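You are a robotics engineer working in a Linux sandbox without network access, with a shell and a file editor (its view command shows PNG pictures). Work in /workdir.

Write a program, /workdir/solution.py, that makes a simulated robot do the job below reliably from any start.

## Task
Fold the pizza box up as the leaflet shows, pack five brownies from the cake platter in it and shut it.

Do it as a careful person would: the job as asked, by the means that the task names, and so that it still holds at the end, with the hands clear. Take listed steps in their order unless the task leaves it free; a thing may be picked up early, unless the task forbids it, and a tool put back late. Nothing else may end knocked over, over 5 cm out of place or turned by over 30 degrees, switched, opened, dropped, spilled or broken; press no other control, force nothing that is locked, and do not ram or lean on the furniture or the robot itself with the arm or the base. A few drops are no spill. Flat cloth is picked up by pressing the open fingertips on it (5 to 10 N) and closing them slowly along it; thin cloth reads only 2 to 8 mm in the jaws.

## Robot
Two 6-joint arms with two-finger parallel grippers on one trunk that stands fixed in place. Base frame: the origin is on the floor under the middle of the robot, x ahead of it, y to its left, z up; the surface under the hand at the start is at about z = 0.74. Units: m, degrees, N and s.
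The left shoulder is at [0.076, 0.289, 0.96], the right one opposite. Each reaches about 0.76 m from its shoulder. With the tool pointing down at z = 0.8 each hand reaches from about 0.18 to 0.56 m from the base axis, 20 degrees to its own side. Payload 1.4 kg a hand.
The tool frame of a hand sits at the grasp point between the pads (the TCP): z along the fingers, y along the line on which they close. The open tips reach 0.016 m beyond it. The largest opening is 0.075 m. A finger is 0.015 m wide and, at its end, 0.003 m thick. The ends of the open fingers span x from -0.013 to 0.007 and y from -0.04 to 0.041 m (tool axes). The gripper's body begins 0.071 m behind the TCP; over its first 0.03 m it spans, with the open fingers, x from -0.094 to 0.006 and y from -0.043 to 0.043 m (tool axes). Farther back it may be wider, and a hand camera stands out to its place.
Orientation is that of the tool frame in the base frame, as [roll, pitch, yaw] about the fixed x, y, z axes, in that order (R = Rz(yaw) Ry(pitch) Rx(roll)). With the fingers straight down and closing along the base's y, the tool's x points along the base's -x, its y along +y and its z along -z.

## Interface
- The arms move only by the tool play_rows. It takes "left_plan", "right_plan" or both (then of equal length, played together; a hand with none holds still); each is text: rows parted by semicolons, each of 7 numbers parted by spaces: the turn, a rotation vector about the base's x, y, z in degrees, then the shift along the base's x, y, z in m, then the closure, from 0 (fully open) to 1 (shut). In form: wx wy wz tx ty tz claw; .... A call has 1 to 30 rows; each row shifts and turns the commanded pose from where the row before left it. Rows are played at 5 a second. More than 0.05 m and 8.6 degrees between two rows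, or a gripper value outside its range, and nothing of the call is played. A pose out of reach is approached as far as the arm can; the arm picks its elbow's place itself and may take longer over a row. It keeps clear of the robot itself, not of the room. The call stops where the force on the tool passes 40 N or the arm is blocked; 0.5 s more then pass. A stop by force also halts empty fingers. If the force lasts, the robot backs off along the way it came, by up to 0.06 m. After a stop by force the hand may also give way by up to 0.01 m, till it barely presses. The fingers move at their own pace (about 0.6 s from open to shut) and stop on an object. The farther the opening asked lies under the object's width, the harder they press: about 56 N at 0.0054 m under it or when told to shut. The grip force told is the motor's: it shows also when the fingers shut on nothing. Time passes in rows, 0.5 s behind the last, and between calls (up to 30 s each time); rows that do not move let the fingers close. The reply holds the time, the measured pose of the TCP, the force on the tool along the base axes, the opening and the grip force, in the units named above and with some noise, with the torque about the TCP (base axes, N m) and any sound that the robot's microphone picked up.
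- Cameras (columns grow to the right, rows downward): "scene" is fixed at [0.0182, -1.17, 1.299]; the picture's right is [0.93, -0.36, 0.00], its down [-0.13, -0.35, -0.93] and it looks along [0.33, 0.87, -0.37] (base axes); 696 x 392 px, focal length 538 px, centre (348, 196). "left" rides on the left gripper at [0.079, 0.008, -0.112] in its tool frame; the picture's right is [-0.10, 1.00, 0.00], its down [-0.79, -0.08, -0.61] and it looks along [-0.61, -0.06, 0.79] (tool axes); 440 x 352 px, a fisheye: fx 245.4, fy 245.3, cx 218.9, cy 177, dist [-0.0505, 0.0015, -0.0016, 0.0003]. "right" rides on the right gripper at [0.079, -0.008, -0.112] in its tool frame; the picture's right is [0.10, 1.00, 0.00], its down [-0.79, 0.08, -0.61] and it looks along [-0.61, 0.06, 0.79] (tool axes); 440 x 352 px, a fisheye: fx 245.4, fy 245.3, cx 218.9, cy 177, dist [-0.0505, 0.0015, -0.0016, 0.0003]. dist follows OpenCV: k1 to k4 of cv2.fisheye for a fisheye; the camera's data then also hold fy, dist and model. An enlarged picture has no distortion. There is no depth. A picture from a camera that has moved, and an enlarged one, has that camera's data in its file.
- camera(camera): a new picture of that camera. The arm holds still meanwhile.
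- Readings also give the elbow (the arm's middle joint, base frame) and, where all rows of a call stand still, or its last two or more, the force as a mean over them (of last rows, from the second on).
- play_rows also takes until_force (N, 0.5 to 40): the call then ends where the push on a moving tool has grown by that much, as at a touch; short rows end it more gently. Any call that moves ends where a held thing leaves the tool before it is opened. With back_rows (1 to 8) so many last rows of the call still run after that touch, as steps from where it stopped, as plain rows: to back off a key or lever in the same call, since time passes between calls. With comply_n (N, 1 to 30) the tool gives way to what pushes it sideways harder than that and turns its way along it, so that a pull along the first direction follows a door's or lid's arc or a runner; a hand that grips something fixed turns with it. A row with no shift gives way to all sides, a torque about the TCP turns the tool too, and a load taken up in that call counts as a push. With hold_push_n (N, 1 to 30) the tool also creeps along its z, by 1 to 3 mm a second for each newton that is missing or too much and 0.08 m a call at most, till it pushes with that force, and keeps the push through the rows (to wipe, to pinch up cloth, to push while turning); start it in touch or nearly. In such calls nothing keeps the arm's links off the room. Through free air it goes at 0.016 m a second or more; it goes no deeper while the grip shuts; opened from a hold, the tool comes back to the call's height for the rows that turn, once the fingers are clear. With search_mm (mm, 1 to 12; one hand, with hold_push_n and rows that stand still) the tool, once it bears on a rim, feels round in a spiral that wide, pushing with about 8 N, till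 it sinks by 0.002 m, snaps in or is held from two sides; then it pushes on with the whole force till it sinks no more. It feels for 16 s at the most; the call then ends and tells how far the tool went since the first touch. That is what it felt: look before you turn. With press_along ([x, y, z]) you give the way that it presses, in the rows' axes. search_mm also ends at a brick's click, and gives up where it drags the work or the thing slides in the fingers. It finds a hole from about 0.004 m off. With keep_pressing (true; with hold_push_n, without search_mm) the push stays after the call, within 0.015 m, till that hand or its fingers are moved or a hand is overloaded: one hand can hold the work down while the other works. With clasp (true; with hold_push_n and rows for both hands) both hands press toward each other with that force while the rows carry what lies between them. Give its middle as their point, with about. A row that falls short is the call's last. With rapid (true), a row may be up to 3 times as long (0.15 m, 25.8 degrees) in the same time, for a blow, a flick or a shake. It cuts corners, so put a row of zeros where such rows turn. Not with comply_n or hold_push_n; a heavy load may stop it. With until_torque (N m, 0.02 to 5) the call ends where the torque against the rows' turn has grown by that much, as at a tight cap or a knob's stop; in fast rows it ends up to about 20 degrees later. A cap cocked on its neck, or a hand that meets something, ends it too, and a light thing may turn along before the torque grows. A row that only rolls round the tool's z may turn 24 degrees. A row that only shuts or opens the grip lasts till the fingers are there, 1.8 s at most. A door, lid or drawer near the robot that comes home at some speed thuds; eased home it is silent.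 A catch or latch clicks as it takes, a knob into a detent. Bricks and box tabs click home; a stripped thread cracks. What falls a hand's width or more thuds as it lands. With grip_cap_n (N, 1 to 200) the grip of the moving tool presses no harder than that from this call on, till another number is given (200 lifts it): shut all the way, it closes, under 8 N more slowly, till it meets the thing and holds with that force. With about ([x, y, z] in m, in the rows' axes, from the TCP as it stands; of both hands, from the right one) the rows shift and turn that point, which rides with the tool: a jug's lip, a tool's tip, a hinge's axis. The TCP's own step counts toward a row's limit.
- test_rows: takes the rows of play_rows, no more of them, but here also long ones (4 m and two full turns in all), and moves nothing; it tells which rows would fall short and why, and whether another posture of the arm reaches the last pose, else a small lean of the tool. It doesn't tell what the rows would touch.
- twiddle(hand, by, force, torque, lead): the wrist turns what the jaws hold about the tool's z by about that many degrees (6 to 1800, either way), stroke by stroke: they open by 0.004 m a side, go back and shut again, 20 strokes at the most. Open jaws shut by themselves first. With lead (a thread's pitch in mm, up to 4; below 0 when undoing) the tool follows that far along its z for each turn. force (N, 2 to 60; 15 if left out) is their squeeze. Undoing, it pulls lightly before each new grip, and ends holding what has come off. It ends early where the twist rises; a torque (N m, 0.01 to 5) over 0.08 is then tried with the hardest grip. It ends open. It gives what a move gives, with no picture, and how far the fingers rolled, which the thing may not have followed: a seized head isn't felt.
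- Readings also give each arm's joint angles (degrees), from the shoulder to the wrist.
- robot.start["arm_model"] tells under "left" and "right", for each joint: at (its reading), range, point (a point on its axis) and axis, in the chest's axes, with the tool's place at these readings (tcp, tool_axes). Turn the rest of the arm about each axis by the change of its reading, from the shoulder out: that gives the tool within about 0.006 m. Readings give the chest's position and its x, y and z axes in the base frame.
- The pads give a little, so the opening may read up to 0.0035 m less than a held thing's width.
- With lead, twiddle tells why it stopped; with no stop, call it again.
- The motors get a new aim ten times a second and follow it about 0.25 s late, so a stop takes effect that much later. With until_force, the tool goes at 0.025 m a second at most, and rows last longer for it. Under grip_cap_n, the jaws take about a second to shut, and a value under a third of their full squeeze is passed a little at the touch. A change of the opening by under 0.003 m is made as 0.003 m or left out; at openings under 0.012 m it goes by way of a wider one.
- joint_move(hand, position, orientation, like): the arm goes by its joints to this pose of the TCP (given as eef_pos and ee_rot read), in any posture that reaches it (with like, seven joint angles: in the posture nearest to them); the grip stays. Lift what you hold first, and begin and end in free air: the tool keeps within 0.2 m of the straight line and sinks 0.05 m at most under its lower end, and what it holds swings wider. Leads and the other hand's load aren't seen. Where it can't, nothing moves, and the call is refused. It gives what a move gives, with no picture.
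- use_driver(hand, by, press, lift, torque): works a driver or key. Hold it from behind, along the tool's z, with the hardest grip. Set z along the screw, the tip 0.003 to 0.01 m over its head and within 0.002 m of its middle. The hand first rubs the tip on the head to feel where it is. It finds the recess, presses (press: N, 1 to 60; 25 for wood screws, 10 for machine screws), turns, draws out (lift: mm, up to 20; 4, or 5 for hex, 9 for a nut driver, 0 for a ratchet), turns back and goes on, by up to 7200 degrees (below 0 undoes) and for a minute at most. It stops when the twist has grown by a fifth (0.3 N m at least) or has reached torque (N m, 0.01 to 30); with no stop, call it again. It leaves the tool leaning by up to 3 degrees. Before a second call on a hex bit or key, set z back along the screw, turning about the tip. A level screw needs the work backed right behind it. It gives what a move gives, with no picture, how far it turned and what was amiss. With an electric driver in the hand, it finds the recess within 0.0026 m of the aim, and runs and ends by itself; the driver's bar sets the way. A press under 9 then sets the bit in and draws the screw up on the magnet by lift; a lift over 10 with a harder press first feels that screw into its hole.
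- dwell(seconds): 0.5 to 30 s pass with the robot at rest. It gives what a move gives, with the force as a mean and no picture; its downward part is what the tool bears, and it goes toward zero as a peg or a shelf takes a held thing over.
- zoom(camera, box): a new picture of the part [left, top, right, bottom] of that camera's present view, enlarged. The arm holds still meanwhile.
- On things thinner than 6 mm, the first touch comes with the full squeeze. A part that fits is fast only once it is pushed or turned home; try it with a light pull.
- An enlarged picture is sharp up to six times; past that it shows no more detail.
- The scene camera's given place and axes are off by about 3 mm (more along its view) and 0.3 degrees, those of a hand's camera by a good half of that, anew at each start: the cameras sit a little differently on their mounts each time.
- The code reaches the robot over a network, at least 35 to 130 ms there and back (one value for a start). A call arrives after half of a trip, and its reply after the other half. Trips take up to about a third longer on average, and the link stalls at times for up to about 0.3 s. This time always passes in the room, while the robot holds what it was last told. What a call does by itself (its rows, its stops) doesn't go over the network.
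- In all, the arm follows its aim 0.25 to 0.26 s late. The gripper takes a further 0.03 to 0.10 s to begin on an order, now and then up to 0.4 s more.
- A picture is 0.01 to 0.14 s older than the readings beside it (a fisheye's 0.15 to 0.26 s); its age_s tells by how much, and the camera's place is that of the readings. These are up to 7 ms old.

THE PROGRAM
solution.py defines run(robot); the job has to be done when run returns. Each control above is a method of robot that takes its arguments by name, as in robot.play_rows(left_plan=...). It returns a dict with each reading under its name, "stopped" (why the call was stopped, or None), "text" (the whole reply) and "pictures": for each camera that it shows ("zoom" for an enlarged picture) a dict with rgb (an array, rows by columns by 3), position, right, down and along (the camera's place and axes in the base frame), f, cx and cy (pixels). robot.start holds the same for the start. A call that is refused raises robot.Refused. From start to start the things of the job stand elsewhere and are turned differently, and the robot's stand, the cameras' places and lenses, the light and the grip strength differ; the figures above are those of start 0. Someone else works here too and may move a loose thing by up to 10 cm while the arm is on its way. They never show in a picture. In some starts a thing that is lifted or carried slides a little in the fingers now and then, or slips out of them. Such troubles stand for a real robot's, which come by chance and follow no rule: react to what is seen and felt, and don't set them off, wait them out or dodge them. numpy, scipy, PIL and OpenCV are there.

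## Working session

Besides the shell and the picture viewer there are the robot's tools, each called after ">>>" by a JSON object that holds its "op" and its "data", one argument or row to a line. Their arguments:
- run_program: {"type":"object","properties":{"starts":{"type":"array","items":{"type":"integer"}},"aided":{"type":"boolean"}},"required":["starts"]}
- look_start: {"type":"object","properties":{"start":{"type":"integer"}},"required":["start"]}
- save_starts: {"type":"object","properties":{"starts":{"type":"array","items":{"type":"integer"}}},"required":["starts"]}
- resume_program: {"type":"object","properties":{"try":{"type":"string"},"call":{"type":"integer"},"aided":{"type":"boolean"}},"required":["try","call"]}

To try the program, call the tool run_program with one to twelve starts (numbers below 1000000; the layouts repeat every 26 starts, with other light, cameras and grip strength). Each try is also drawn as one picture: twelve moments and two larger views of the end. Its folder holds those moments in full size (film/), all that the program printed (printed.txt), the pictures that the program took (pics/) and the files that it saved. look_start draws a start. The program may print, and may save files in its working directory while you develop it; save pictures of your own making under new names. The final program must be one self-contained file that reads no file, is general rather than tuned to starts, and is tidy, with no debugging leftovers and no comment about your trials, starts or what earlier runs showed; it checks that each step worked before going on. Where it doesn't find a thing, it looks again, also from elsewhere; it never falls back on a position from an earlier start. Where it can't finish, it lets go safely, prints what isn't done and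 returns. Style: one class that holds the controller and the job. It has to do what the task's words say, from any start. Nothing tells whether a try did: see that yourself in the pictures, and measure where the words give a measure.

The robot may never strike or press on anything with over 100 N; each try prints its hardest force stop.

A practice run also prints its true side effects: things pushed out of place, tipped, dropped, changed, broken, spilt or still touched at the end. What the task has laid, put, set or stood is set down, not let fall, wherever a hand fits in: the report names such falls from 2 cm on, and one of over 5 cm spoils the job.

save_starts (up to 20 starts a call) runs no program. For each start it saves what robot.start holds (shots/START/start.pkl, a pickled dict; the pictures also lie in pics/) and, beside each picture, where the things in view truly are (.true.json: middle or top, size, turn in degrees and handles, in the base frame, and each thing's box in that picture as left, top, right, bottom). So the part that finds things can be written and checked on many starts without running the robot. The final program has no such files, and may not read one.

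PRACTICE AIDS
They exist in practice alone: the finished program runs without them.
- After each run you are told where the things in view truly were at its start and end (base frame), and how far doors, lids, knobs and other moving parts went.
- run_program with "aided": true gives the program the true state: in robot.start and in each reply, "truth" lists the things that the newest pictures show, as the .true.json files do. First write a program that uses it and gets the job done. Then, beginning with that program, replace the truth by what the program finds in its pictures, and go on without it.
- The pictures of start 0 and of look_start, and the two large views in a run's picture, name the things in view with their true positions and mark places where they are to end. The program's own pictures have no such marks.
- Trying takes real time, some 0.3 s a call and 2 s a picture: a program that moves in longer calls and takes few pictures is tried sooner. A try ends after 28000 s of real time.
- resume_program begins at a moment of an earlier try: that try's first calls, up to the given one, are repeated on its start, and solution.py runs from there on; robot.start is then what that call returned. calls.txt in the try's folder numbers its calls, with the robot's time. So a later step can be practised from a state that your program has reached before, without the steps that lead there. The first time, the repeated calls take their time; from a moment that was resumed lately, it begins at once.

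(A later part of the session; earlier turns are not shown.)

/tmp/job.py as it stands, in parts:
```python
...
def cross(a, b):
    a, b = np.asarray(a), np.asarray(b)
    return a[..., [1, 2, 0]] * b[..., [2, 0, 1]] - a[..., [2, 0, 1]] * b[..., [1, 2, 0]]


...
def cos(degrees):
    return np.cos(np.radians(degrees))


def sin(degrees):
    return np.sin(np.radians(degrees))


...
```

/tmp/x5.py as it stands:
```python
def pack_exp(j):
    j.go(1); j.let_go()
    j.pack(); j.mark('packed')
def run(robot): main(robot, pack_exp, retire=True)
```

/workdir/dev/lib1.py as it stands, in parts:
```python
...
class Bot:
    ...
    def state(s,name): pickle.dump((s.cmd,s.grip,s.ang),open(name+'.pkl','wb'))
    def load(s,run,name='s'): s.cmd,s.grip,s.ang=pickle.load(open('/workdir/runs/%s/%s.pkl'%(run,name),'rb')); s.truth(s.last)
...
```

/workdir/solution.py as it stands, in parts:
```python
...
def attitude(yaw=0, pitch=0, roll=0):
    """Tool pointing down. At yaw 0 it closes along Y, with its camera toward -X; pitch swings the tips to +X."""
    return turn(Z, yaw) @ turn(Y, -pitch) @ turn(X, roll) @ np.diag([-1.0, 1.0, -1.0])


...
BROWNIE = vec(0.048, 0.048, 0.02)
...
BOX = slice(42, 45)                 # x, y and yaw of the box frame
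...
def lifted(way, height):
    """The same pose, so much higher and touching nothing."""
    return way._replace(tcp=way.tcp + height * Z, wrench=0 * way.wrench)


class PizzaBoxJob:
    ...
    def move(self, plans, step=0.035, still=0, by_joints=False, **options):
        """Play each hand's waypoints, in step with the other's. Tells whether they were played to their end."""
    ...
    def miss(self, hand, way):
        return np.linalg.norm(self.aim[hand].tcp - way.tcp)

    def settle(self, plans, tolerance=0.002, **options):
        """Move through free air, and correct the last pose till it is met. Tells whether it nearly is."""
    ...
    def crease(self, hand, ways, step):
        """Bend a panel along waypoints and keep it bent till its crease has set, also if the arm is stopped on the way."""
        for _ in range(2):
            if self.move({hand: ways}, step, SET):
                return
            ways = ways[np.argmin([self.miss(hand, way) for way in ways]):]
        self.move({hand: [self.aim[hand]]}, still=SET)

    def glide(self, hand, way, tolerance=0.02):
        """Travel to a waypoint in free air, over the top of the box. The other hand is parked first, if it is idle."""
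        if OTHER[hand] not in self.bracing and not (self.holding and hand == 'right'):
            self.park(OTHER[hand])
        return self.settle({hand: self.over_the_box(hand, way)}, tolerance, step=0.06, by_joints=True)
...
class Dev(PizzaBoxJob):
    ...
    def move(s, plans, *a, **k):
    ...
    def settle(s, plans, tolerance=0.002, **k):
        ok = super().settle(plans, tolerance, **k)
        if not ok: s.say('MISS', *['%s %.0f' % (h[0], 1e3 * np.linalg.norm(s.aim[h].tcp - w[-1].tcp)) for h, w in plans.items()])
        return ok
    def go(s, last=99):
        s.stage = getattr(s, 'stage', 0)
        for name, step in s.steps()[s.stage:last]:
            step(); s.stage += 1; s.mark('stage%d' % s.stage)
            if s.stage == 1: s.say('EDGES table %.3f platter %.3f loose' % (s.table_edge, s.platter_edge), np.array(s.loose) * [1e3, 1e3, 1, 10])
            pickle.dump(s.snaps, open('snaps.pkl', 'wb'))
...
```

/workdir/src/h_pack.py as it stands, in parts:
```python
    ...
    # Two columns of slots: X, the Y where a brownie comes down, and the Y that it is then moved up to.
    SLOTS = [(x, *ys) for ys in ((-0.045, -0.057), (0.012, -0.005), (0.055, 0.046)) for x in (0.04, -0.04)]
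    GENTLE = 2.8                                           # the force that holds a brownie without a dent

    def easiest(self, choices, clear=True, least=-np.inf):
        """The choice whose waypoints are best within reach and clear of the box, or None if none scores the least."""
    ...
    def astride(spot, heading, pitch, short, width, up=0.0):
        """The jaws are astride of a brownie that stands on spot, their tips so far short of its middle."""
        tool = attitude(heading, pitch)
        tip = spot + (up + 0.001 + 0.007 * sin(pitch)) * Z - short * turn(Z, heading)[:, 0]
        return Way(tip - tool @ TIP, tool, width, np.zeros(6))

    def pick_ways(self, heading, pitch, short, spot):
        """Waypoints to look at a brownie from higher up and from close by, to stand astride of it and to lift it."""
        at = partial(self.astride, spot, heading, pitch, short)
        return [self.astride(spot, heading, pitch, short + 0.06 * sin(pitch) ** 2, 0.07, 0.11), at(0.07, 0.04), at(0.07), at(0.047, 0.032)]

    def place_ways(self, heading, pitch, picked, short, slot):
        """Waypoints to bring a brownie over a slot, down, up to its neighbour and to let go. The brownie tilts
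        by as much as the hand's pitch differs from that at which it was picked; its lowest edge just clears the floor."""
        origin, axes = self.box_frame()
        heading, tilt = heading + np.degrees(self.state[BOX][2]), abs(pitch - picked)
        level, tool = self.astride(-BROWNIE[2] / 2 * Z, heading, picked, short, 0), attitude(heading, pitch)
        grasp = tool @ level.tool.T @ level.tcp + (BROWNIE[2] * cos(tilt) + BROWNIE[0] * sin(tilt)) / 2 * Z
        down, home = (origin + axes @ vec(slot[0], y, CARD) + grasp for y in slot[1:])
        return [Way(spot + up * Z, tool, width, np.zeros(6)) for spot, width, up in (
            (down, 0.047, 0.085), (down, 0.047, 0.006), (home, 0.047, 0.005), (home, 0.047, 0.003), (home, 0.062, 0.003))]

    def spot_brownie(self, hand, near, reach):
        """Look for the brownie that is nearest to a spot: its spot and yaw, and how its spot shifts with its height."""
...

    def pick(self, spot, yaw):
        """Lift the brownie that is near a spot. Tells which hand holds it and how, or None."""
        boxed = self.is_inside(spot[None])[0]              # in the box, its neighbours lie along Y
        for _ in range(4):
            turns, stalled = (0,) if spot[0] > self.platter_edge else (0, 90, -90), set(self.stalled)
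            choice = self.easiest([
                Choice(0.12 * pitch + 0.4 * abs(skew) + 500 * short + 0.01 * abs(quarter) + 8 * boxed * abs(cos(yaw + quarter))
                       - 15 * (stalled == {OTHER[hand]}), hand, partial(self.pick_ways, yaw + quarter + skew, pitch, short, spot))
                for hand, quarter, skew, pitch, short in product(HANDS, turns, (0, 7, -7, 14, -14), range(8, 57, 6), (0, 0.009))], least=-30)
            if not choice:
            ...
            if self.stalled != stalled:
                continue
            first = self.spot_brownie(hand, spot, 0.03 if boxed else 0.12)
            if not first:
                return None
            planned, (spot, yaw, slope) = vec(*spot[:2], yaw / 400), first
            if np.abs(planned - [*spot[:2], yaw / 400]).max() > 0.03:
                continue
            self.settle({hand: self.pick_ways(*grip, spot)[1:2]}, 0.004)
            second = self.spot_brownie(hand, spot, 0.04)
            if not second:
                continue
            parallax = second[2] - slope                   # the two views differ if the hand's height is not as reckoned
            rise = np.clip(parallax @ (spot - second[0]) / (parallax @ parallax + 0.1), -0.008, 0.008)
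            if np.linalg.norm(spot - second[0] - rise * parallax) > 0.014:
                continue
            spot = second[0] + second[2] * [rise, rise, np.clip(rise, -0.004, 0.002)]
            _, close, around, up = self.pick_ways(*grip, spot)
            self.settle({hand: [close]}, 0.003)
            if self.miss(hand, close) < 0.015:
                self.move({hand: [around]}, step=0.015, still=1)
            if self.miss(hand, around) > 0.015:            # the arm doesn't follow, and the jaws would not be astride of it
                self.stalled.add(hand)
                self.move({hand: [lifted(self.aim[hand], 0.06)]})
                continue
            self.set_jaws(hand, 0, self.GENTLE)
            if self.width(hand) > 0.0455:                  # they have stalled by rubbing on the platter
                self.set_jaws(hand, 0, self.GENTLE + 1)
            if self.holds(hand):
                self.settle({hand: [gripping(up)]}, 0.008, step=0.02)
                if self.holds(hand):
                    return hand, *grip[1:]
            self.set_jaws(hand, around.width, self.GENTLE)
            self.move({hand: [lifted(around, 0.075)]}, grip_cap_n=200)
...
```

View /tmp/a.png

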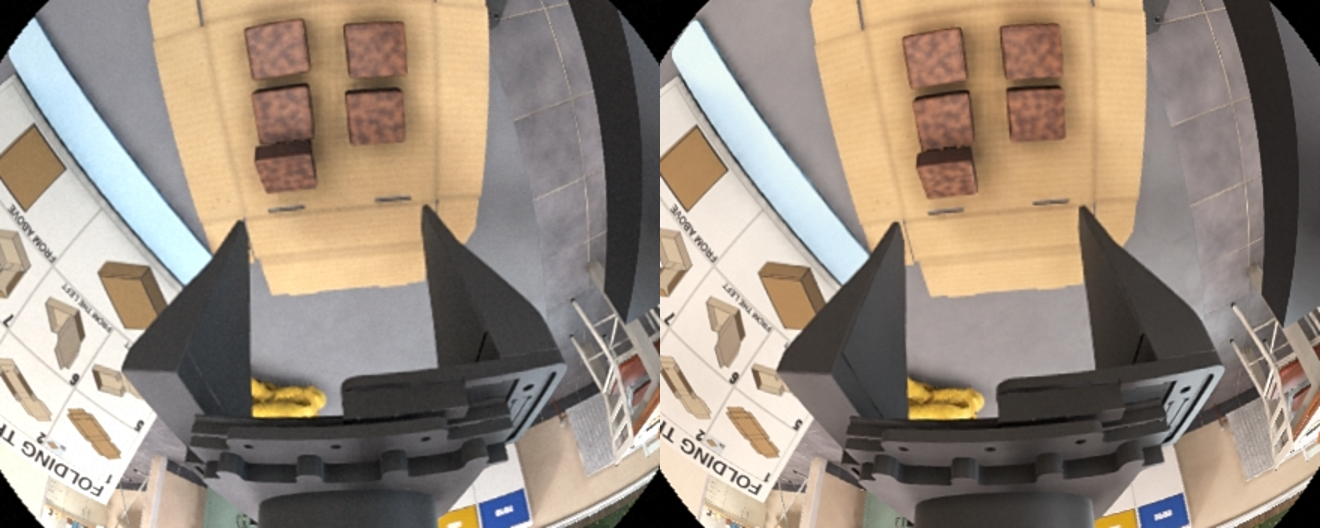

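```bash
cd /workdir; grep -n "def describe\|in_box" dev/wrap.py | head -5; cat > /tmp/off.py <<'E'
import pickle,numpy as np,glob,re,sys
from scipy.spatial.transform import Rotation as Ro
rows=[]
for d in sorted(glob.glob('/workdir/runs/%s_start*'%sys.argv[1])):
  T=pickle.load(open(d+'/trace.pkl','rb'))
  L={int(m[0]):np.array(m[1:],float) for m in re.findall(r'#(\d+) t\d+ \S+\s+\|[lr] (-?\d+),(-?\d+),(-?\d+)',open(d+'/log.txt').read())}
  def truth(r):
    t=r.get('truth') or []
    return t
  st={};prev=[];c=0;pend=None;box=None;seen=[]
  for n,name,k,r in T:
    t=truth(r)
    if t:
      b=[x for x in t if x['name']=='pizza box']
      if b: box=b[0]
      br=[np.array(x['middle']) for x in t if x['name']=='brownie']
      if br and box is not None:
        a=np.radians(box['turn']-180 if 'turn' in box else 0); R=np.array([[np.cos(a),-np.sin(a)],[np.sin(a),np.cos(a)]])
        seen=np.array([(p[:2]-np.array(box['middle'])[:2])@R*1e3 for p in br])
        if pend is not None and name=='camera':
          f=seen[np.linalg.norm(seen-pend['rel'][:2],axis=1).argmin()]
          print(d[-8:],pend['c'],pend['h'][0],'pitch %3.0f'%pend['p'],'drift %5.1f'%pend['drift'],'beyond@pick %5.1f'%pend['bey'],'beyond@rel %5.1f'%((pend['rel'][:2]-f)@pend['f2']),'head %+d'%np.sign(pend['f2'][1]),'tipY %4.0f'%pend['rel'][1],'Y %4.0f X %4.0f'%(f[1],f[0])); pend=None
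    if name!='play_rows': continue
    for h in ('left','right'):
      if h+'_plan' not in k or n not in L: continue
      cl={x.split()[6] for x in k[h+'_plan'].split(';')}
      M=Ro.from_euler('xyz',r[h+'_ee_rot'],degrees=True).as_matrix(); fw=np.cross(M[:,1],[0,0,1])[:2]@R if box is not None else np.ones(2); fw=fw/np.linalg.norm(fw)
      if fw@(M[:2,2]@R if box is not None else np.ones(2))<0: fw=-fw
      if k.get('grip_cap_n',99)<5 and cl=={'1.00000'} and 0.03<r[h+'_grip_width']<0.05 and h not in st:
        b=seen[np.linalg.norm(seen-L[n][:2],axis=1).argmin()]
        st[h]=dict(h=h,p=np.degrees(np.arccos(-M[2,2])),drift=(L[n]-prev[-2])[:2]@fw,bey=(L[n][:2]-b)@fw)
      elif h in st and cl!={'1.00000'}:
        pend=st.pop(h); pend.update(rel=L[n],f2=fw,c=c); c+=1
      prev.append(L[n])
E
python3 /tmp/off.py 111 2>&1 | tail -62; python3 -c "
import pickle;T=pickle.load(open('/workdir/runs/111_start15/trace.pkl','rb'));print([r.get('truth') for n,a,k,r in T if a=='camera'][0][:2])" | cut -c1-500
```

```text
60:            p, T = s.in_box(h, TIP + (s.FINGERTIP(h) if hasattr(s, 'FINGERTIP') else 0)); F = np.array(s.reading[h + '_contact_force']) @ s.box_frame()[1]
Traceback (most recent call last):
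  File "/tmp/off.py", line 30, in <module>
    b=seen[np.linalg.norm(seen-L[n][:2],axis=1).argmin()]
                          ~~~~^~~~~~~~~
ValueError: operands could not be broadcast together with shapes (0,) (2,) Traceback (most recent call last):
  File "<string>", line 2, in <module>
    import pickle;T=pickle.load(open('/workdir/runs/111_start15/trace.pkl','rb'));print([r.get('truth') for n,a,k,r in T if a=='camera'][0][:2])
                                                                                        ~~~~~~~~~~~~~~~~~~~~~~~~~~~~~~~~~~~~~~~~~~~~~~~~~~~^^^^
TypeError: 'NoneType' object is not subscriptable
```

```bash
cd /workdir; cat > /tmp/off.py <<'E'
import pickle,numpy as np,glob,re,sys
from scipy.spatial.transform import Rotation as Ro
row=lambda x,y0:[(x,y0+.0775*i) for i in range(5)]
D={38:((.378,.054,6),row(.565,-.1),[(.42,-.017),(.344,.006),(.414,.062),(.338,.056),(.417,.111)]),
64:((.377,.054,6),row(.565,-.1),[(.421,.003),(.34,-.012),(.414,.062),(.337,.055),(.411,.11)]),
90:((.378,.054,6),row(.565,-.1),[(.425,.005),(.346,-.015),(.416,.06),(.338,.055),(.416,.108)]),
142:((.379,.054,5.5),row(.565,-.1),[(.422,-.009),(.343,-.012),(.417,.061),(.337,.056),(.414,.109)]),
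12:((.377,.054,6),row(.565,-.1),[(.421,.003),(.341,-.001),(.421,.055),(.338,.049),(.413,.104)]),
150:((.376,.053,1),row(.615,-.15),[(.413,-.017),(.335,-.015),(.418,.053),(.336,.052),(.416,.103)]),
20:((.378,.053,1),row(.615,-.15),[(.415,-.009),(.335,-.018),(.419,.065),(.339,.053),(.337,.107)]),
46:((.377,.053,1),row(.615,-.15),[(.41,-.002),(.336,-.014),(.42,.053),(.341,.058),(.419,.103)]),
93:((.395,.103,-23),row(.615,-.15),[(.406,.033),(.335,.065),(.429,.086),(.357,.118),(.45,.13)]),
15:((.395,.103,-22.5),row(.615,-.15),[(.404,.03),(.335,.068),(.429,.083),(.362,.122),(.451,.126)]),
3:((.379,-.087,-15),row(.615,-.2),[(.404,-.149),(.326,-.126),(.415,-.101),(.346,-.07),(.436,-.053)]),
7:((.447,.147,0),row(.665,-.1),[(.485,.088),(.409,.087),(.489,.142),(.406,.142),(.488,.192)])}
for s,(box,b0,b1) in D.items():
  d='/workdir/runs/111_start%d'%s
  a=np.radians(box[2]); R=np.array([[np.cos(a),-np.sin(a)],[np.sin(a),np.cos(a)]])
  b0,b1=[(np.array(b)-box[:2])@R*1e3 for b in (b0,b1)]
  T=pickle.load(open(d+'/trace.pkl','rb'))
  L={int(m[0]):np.array(m[1:],float) for m in re.findall(r'#(\d+) t\d+ \S+\s+\|[lr] (-?\d+),(-?\d+),(-?\d+)',open(d+'/log.txt').read())}
  st={};prev=[];c=0
  for n,name,k,r in T:
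    if name!='play_rows': continue
    for h in ('left','right'):
      if h+'_plan' not in k or n not in L: continue
      cl={x.split()[6] for x in k[h+'_plan'].split(';')}
      M=Ro.from_euler('xyz',r[h+'_ee_rot'],degrees=True).as_matrix(); fw=np.cross(M[:,1],[0,0,1])[:2]@R; fw/=np.linalg.norm(fw)
      if fw@(M[:2,2]@R)<0: fw=-fw
      if k.get('grip_cap_n',99)<5 and cl=={'1.00000'} and 0.03<r[h+'_grip_width']<0.05 and h not in st:
        b=b0[np.linalg.norm(b0-L[n][:2],axis=1).argmin()]
        st[h]=dict(h=h,p=np.degrees(np.arccos(-M[2,2])),d1=(prev[-1]-prev[-2])[:2]@fw,d2=(L[n]-prev[-1])[:2]@fw,bey=(L[n][:2]-b)@fw)
      elif h in st and cl!={'1.00000'}:
        p=st.pop(h); f=b1[np.linalg.norm(b1-L[n][:2],axis=1).argmin()]
        print('%3d'%s,c,h[0],'pitch %2.0f'%p['p'],'drift %4.0f %3.0f'%(p['d1'],p['d2']),'| beyond pick %4.0f'%p['bey'],'rel %4.0f'%((L[n][:2]-f)@fw),'| head %+d'%np.sign(fw[1]),'tipY %4.0f'%L[n][1],'Y %4.0f'%f[1]); c+=1
      prev.append(L[n])
E
python3 /tmp/off.py; sed -n 58,62p dev/wrap.py | cut -c1-250; grep -n "^FLOOR\|^HALF\|^WALL" src/a_head.py
```

```text
 38 0 r pitch 37 drift    4   3 | beyond pick   25 rel   17 | head +1 tipY  -58 Y  -75
 38 1 r pitch 25 drift    1  -3 | beyond pick    9 rel   -8 | head +1 tipY  -52 Y  -44
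 38 2 l pitch 27 drift    0  -0 | beyond pick    6 rel    8 | head -1 tipY   -4 Y    4
 38 3 l pitch 22 drift   -1   2 | beyond pick    1 rel    7 | head -1 tipY   -1 Y    6
 38 4 l pitch 15 drift   -2   0 | beyond pick   -2 rel    3 | head -1 tipY   49 Y   53
 64 0 r pitch 23 drift   -5  -2 | beyond pick   13 rel    5 | head +1 tipY  -50 Y  -55
 64 1 r pitch 37 drift   -0  -1 | beyond pick    6 rel    0 | head +1 tipY  -61 Y  -62
 64 2 l pitch 27 drift   -1   2 | beyond pick    5 rel    7 | head -1 tipY   -3 Y    4
 64 3 l pitch 21 drift    1   0 | beyond pick   -1 rel    8 | head -1 tipY   -3 Y    5
 64 4 l pitch 16 drift    3   0 | beyond pick    1 rel    4 | head -1 tipY   48 Y   52
 90 0 r pitch 25 drift    4  -3 | beyond pick    1 rel   -0 | head +1 tipY  -54 Y  -54
 90 1 r pitch 37 drift    2   0 | beyond pick   17 rel   10 | head +1 tipY  -55 Y  -65
 90 2 l pitch 27 drift    1  -1 | beyond pick    5 rel    5 | head -1 tipY   -3 Y    2
 90 3 l pitch 22 drift    4  -2 | beyond pick    2 rel    7 | head -1 tipY   -2 Y    5
 90 4 l pitch 16 drift    3   0 | beyond pick   -0 rel    3 | head -1 tipY   47 Y   50
142 0 r pitch 31 drift    4  -0 | beyond pick   18 rel   11 | head +1 tipY  -56 Y  -67
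142 1 r pitch 37 drift    3   1 | beyond pick   11 rel  148 | head -1 tipY  -95 Y  -67
142 2 r pitch 37 drift    1   3 | beyond pick   12 rel    5 | head +1 tipY  -57 Y  -62
142 3 l pitch 28 drift    2   0 | beyond pick   10 rel    8 | head -1 tipY   -5 Y    3
142 4 l pitch 22 drift    4  -0 | beyond pick    2 rel    9 | head -1 tipY   -3 Y    6
142 5 l pitch 16 drift   -3   3 | beyond pick   -1 rel    4 | head -1 tipY   47 Y   51
 12 0 l pitch 51 drift    2   2 | beyond pick    6 rel    1 | head -1 tipY  -56 Y  -55
 12 1 l pitch 39 drift    3  -0 | beyond pick    6 rel    7 | head -1 tipY  -58 Y  -51
 12 2 l pitch 28 drift    4  -2 | beyond pick   -0 rel    1 | head -1 tipY   -5 Y   -4
 12 3 l pitch 22 drift    4   0 | beyond pick   -1 rel    2 | head -1 tipY   -3 Y   -1
 12 4 l pitch 16 drift   -1   0 | beyond pick   -3 rel   -2 | head -1 tipY   48 Y   46
150 0 r pitch 28 drift   -1  -0 | beyond pick   10 rel   12 | head +1 tipY  -59 Y  -71
150 1 r pitch 35 drift    2   1 | beyond pick    8 rel    8 | head +1 tipY  -59 Y  -67
150 2 l pitch 45 drift    1  -0 | beyond pick    4 rel    5 | head -1 tipY   -6 Y   -1
150 3 l pitch 32 drift    2  -0 | beyond pick    2 rel    5 | head -1 tipY   -5 Y   -0
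150 4 l pitch 33 drift    3   1 | beyond pick    5 rel    4 | head -1 tipY   45 Y   49
 20 0 r pitch 27 drift    0  -0 | beyond pick    8 rel    5 | head +1 tipY  -58 Y  -63
 20 1 r pitch 34 drift    2   0 | beyond pick   11 rel   11 | head +1 tipY  -59 Y  -70
 20 2 l pitch 45 drift    3  -0 | beyond pick   15 rel   17 | head -1 tipY   -6 Y   11
 20 3 l pitch 32 drift    0   3 | beyond pick    2 rel    6 | head -1 tipY   -5 Y    1
 20 4 l pitch 33 drift    2  -2 | beyond pick    3 rel    6 | head -1 tipY   49 Y   55
 46 0 r pitch 27 drift    0  -1 | beyond pick    1 rel   -2 | head +1 tipY  -58 Y  -56
 46 1 r pitch 35 drift    2   1 | beyond pick   10 rel    7 | head +1 tipY  -59 Y  -66
 46 2 l pitch 45 drift   -2   2 | beyond pick    2 rel    6 | head -1 tipY   -7 Y   -1
 46 3 l pitch 33 drift   -2   1 | beyond pick    6 rel    9 | head -1 tipY   -3 Y    6
 46 4 l pitch 27 drift    3   0 | beyond pick    1 rel    4 | head -1 tipY   45 Y   49
 93 0 r pitch 31 drift   -3   2 | beyond pick   -0 rel    2 | head +1 tipY  -58 Y  -60
 93 1 r pitch 31 drift    1   0 | beyond pick   -0 rel    1 | head +1 tipY  -57 Y  -58
 93 2 l pitch 40 drift    0   2 | beyond pick    5 rel   74 | head -1 tipY   11 Y   -2
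 93 3 l pitch 34 drift    2  -1 | beyond pick    4 rel    2 | head -1 tipY   -4 Y   -2
 93 4 l pitch 28 drift    3  -1 | beyond pick    3 rel    4 | head -1 tipY   -5 Y   -1
 93 5 l pitch 40 drift    1   0 | beyond pick   -1 rel   -0 | head +1 tipY   46 Y   46
 15 0 r pitch 25 drift    1  -0 | beyond pick    6 rel    7 | head +1 tipY  -57 Y  -64
 15 1 r pitch 32 drift   -4   1 | beyond pick    0 rel   -3 | head +1 tipY  -58 Y  -55
 15 2 l pitch 40 drift   -1   1 | beyond pick    6 rel   -0 | head -1 tipY   -5 Y   -5
 15 3 l pitch 34 drift    2   0 | beyond pick    3 rel    9 | head -1 tipY   -4 Y    5
 15 4 l pitch 29 drift    5   3 | beyond pick    8 rel    4 | head +1 tipY   47 Y   43
  3 0 r pitch 27 drift    0   1 | beyond pick    5 rel    1 | head +1 tipY  -52 Y  -53
  3 1 r pitch 34 drift   -3   0 | beyond pick   -5 rel   -5 | head +1 tipY  -56 Y  -51
  3 2 r pitch 40 drift    1   0 | beyond pick    0 rel   -3 | head +1 tipY   -7 Y   -4
  3 3 l pitch 39 drift    2   0 | beyond pick    1 rel   11 | head -1 tipY   -3 Y    8
  3 4 l pitch 33 drift    0  -2 | beyond pick   -5 rel    2 | head -1 tipY   46 Y   48
  7 0 r pitch 43 drift    0   1 | beyond pick    3 rel    2 | head +1 tipY  -57 Y  -59
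  7 1 r pitch 50 drift    1   1 | beyond pick    3 rel    0 | head +1 tipY  -60 Y  -60
  7 2 l pitch 44 drift   -0  -1 | beyond pick    2 rel   -0 | head -1 tipY   -5 Y   -5
  7 3 l pitch 39 drift    3   1 | beyond pick   -1 rel    0 | head -1 tipY   -5 Y   -5
  7 4 l pitch 33 drift    2   1 | beyond pick    3 rel   -2 | head -1 tipY   47 Y   45
            if g < 5: o += ' GAP%.0f' % g
        for h in plans:
            p, T = s.in_box(h, TIP + (s.FINGERTIP(h) if hasattr(s, 'FINGERTIP') else 0)); F = np.array(s.reading[h + '_contact_force']) @ s.box_frame()[1]
            o += ' |%s %.0f,%.0f,%.0f w%.1f g%.0f F%.0f,%.0f,%.0f' % (h[0], *p * 1e3, s.width(h) * 1e3, s.reading[h + '_gripper_force'], *F)
        x = [l for l in s.reading['text'].split('\n') if 'out of reach' in l or 'ound' in l[:8] or 'hear' in l or 'lick' in l]
219:WALL = ('front wall', 'wall top', 'inner wall')
225:WALL_X = -48
```

```bash
cd /workdir; python3 - <<'E'
def sub(path, old, new):
    s=open(path).read(); assert s.count(old)==1,(path,old,s.count(old)); open(path,'w').write(s.replace(old,new))
p='src/h_pack.py'
sub(p,"((-0.045, -0.057), (0.012, -0.005), (0.055, 0.046))","((-0.045, -0.056), (0.012, -0.004), (0.058, 0.047))")
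sub(p,'''# the force that holds a brownie without a dent
''','''# the force that holds a brownie without a dent
    OVERREACH = 0.005                                      # how much deeper in the jaws a brownie sits than is aimed at
''')
sub(p,'''        heading, tilt = heading + np.degrees(self.state[BOX][2]), abs(pitch - picked)
        level, tool = self.astride(-BROWNIE[2] / 2 * Z, heading, picked, short, 0), attitude(heading, pitch)
''','''        room = 0.03 * max(sin(picked - pitch) * sin(heading), 0)     # a raised edge must not come to lie on the neighbour
        heading, tilt = heading + np.degrees(self.state[BOX][2]), abs(pitch - picked)
        level, tool = self.astride(-BROWNIE[2] / 2 * Z, heading, picked, short - self.OVERREACH, 0), attitude(heading, pitch)
''')
sub(p,"+ grasp for y in slot[1:])","+ grasp for y in (slot[1], min(slot[1], slot[2] + room)))")
sub(p,'''    def pick(self, spot, yaw):
''','''    def approach(self, hand, way, tolerance):
        """Take a hand close over a brownie. If its arm doesn't follow, it backs off, and the other one is preferred."""
        for _ in range(2):
            if self.settle({hand: [way]}, tolerance) or self.miss(hand, way) < 0.015:
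                return True
        self.back_off(hand)
        return False

    def back_off(self, hand):
        self.stalled.add(hand)
        self.move({hand: [lifted(self.aim[hand], 0.06)]})

    def pick(self, spot, yaw):
''')
sub(p,'''        for _ in range(2):
            if self.settle({hand: [way]}, tolerance) or self.miss(hand, way) < 0.015:
                return True
        self.back_off(hand)
        return False

    def back_off(self, hand):
        self.stalled.add(hand)
        self.move({hand: [lifted(self.aim[hand], 0.06)]})
''','''        if tolerance:
            self.settle({hand: [way]}, tolerance)
        else:
            self.move({hand: [way]}, step=0.015, still=1)
        if self.miss(hand, way) < 0.015:
            return True
        self.stalled.add(hand)
        self.move({hand: [lifted(self.aim[hand], 0.06)]})
        return False
''')
sub(p,'''    def approach(self, hand, way, tolerance):
        """Take a hand close over a brownie. If its arm doesn't follow, it backs off, and the other one is preferred."""''',
'''    def approach(self, hand, way, tolerance=None):
        """Take a hand down towards a brownie: to within a tolerance, or else slowly and in one go. Tells whether it got
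        there. An arm that doesn't follow backs off, and the other one is preferred from then on."""''')
sub(p,'''            self.settle({hand: self.pick_ways(*grip, spot)[1:2]}, 0.004)
            second = self.spot_brownie(hand, spot, 0.04)
''','''            second = self.approach(hand, self.pick_ways(*grip, spot)[1], 0.004) and self.spot_brownie(hand, spot, 0.04)
''')
sub(p,'''            self.settle({hand: [close]}, 0.003)
            if self.miss(hand, close) < 0.015:
                self.move({hand: [around]}, step=0.015, still=1)
            if self.miss(hand, around) > 0.015:            # the arm doesn't follow, and the jaws would not be astride of it
                self.stalled.add(hand)
                self.move({hand: [lifted(self.aim[hand], 0.06)]})
                continue
''','''            if not (self.approach(hand, close, 0.003) and self.approach(hand, around)):
                continue
''')
E
sed -n 28,112p src/h_pack.py; dev/mk.sh /tmp/x5.py; python3 -m pyflakes solution.py 2>/dev/null | head -5
```

```text
        at = partial(self.astride, spot, heading, pitch, short)
        return [self.astride(spot, heading, pitch, short + 0.06 * sin(pitch) ** 2, 0.07, 0.11), at(0.07, 0.04), at(0.07), at(0.047, 0.032)]

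    def place_ways(self, heading, pitch, picked, short, slot):
        """Waypoints to bring a brownie over a slot, down, up to its neighbour and to let go. The brownie tilts
        by as much as the hand's pitch differs from that at which it was picked; its lowest edge just clears the floor."""
        origin, axes = self.box_frame()
        room = 0.03 * max(sin(picked - pitch) * sin(heading), 0)     # a raised edge must not come to lie on the neighbour
        heading, tilt = heading + np.degrees(self.state[BOX][2]), abs(pitch - picked)
        level, tool = self.astride(-BROWNIE[2] / 2 * Z, heading, picked, short - self.OVERREACH, 0), attitude(heading, pitch)
        grasp = tool @ level.tool.T @ level.tcp + (BROWNIE[2] * cos(tilt) + BROWNIE[0] * sin(tilt)) / 2 * Z
        down, home = (origin + axes @ vec(slot[0], y, CARD) + grasp for y in (slot[1], min(slot[1], slot[2] + room)))
        return [Way(spot + up * Z, tool, width, np.zeros(6)) for spot, width, up in (
            (down, 0.047, 0.085), (down, 0.047, 0.006), (home, 0.047, 0.005), (home, 0.047, 0.003), (home, 0.062, 0.003))]

    def spot_brownie(self, hand, near, reach):
        """Look for the brownie that is nearest to a spot: its spot and yaw, and how its spot shifts with its height."""
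        picture = self.snap(hand)
        found = self.find_brownies(hand, picture, near[2] - TABLE, near[:2], vec(reach, reach))
        found = found[(found[:, 3] > 0.6) & (self.is_inside(found) == self.is_inside(near[None]))]
        if not len(found):
            return None
        x, y, yaw, _ = found[np.linalg.norm(found[:, :2] - near[:2], axis=1).argmin()]
        ray = self.eye(hand, picture, self.state)[0] - vec(x, y, near[2] + BROWNIE[2])
        return vec(x, y, near[2]), yaw, ray / ray[2]

    def approach(self, hand, way, tolerance=None):
        """Take a hand down towards a brownie: to within a tolerance, or else slowly and in one go. Tells whether it got
        there. An arm that doesn't follow backs off, and the other one is preferred from then on."""
        if tolerance:
            self.settle({hand: [way]}, tolerance)
        else:
            self.move({hand: [way]}, step=0.015, still=1)
        if self.miss(hand, way) < 0.015:
            return True
        self.stalled.add(hand)
        self.move({hand: [lifted(self.aim[hand], 0.06)]})
        return False

    def pick(self, spot, yaw):
        """Lift the brownie that is near a spot. Tells which hand holds it and how, or None."""
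        boxed = self.is_inside(spot[None])[0]              # in the box, its neighbours lie along Y
        for _ in range(4):
            turns, stalled = (0,) if spot[0] > self.platter_edge else (0, 90, -90), set(self.stalled)
            choice = self.easiest([
                Choice(0.12 * pitch + 0.4 * abs(skew) + 500 * short + 0.01 * abs(quarter) + 8 * boxed * abs(cos(yaw + quarter))
                       - 15 * (stalled == {OTHER[hand]}), hand, partial(self.pick_ways, yaw + quarter + skew, pitch, short, spot))
                for hand, quarter, skew, pitch, short in product(HANDS, turns, (0, 7, -7, 14, -14), range(8, 57, 6), (0, 0.009))], least=-30)
            if not choice:
                return None
            hand, grip = choice.hand, choice.phases.args[:3]
            self.park(OTHER[hand])
            self.glide(hand, choice.phases()[0], 0.01)
            if self.stalled != stalled:
                continue
            first = self.spot_brownie(hand, spot, 0.03 if boxed else 0.12)
            if not first:
                return None
            planned, (spot, yaw, slope) = vec(*spot[:2], yaw / 400), first
            if np.abs(planned - [*spot[:2], yaw / 400]).max() > 0.03:
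                continue
            second = self.approach(hand, self.pick_ways(*grip, spot)[1], 0.004) and self.spot_brownie(hand, spot, 0.04)
            if not second:
                continue
            parallax = second[2] - slope                   # the two views differ if the hand's height is not as reckoned
            rise = np.clip(parallax @ (spot - second[0]) / (parallax @ parallax + 0.1), -0.008, 0.008)
            if np.linalg.norm(spot - second[0] - rise * parallax) > 0.014:
                continue
            spot = second[0] + second[2] * [rise, rise, np.clip(rise, -0.004, 0.002)]
            _, close, around, up = self.pick_ways(*grip, spot)
            if not (self.approach(hand, close, 0.003) and self.approach(hand, around)):
                continue
            self.set_jaws(hand, 0, self.GENTLE)
            if self.width(hand) > 0.0455:                  # they have stalled by rubbing on the platter
                self.set_jaws(hand, 0, self.GENTLE + 1)
            if self.holds(hand):
                self.settle({hand: [gripping(up)]}, 0.008, step=0.02)
                if self.holds(hand):
                    return hand, *grip[1:]
            self.set_jaws(hand, around.width, self.GENTLE)
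            self.move({hand: [lifted(around, 0.075)]}, grip_cap_n=200)
        return None

    def set_jaws(self, hand, width, cap):
        """Tell the jaws an opening in one go: part of the way shut, they would squeeze a soft thing too hard."""
```

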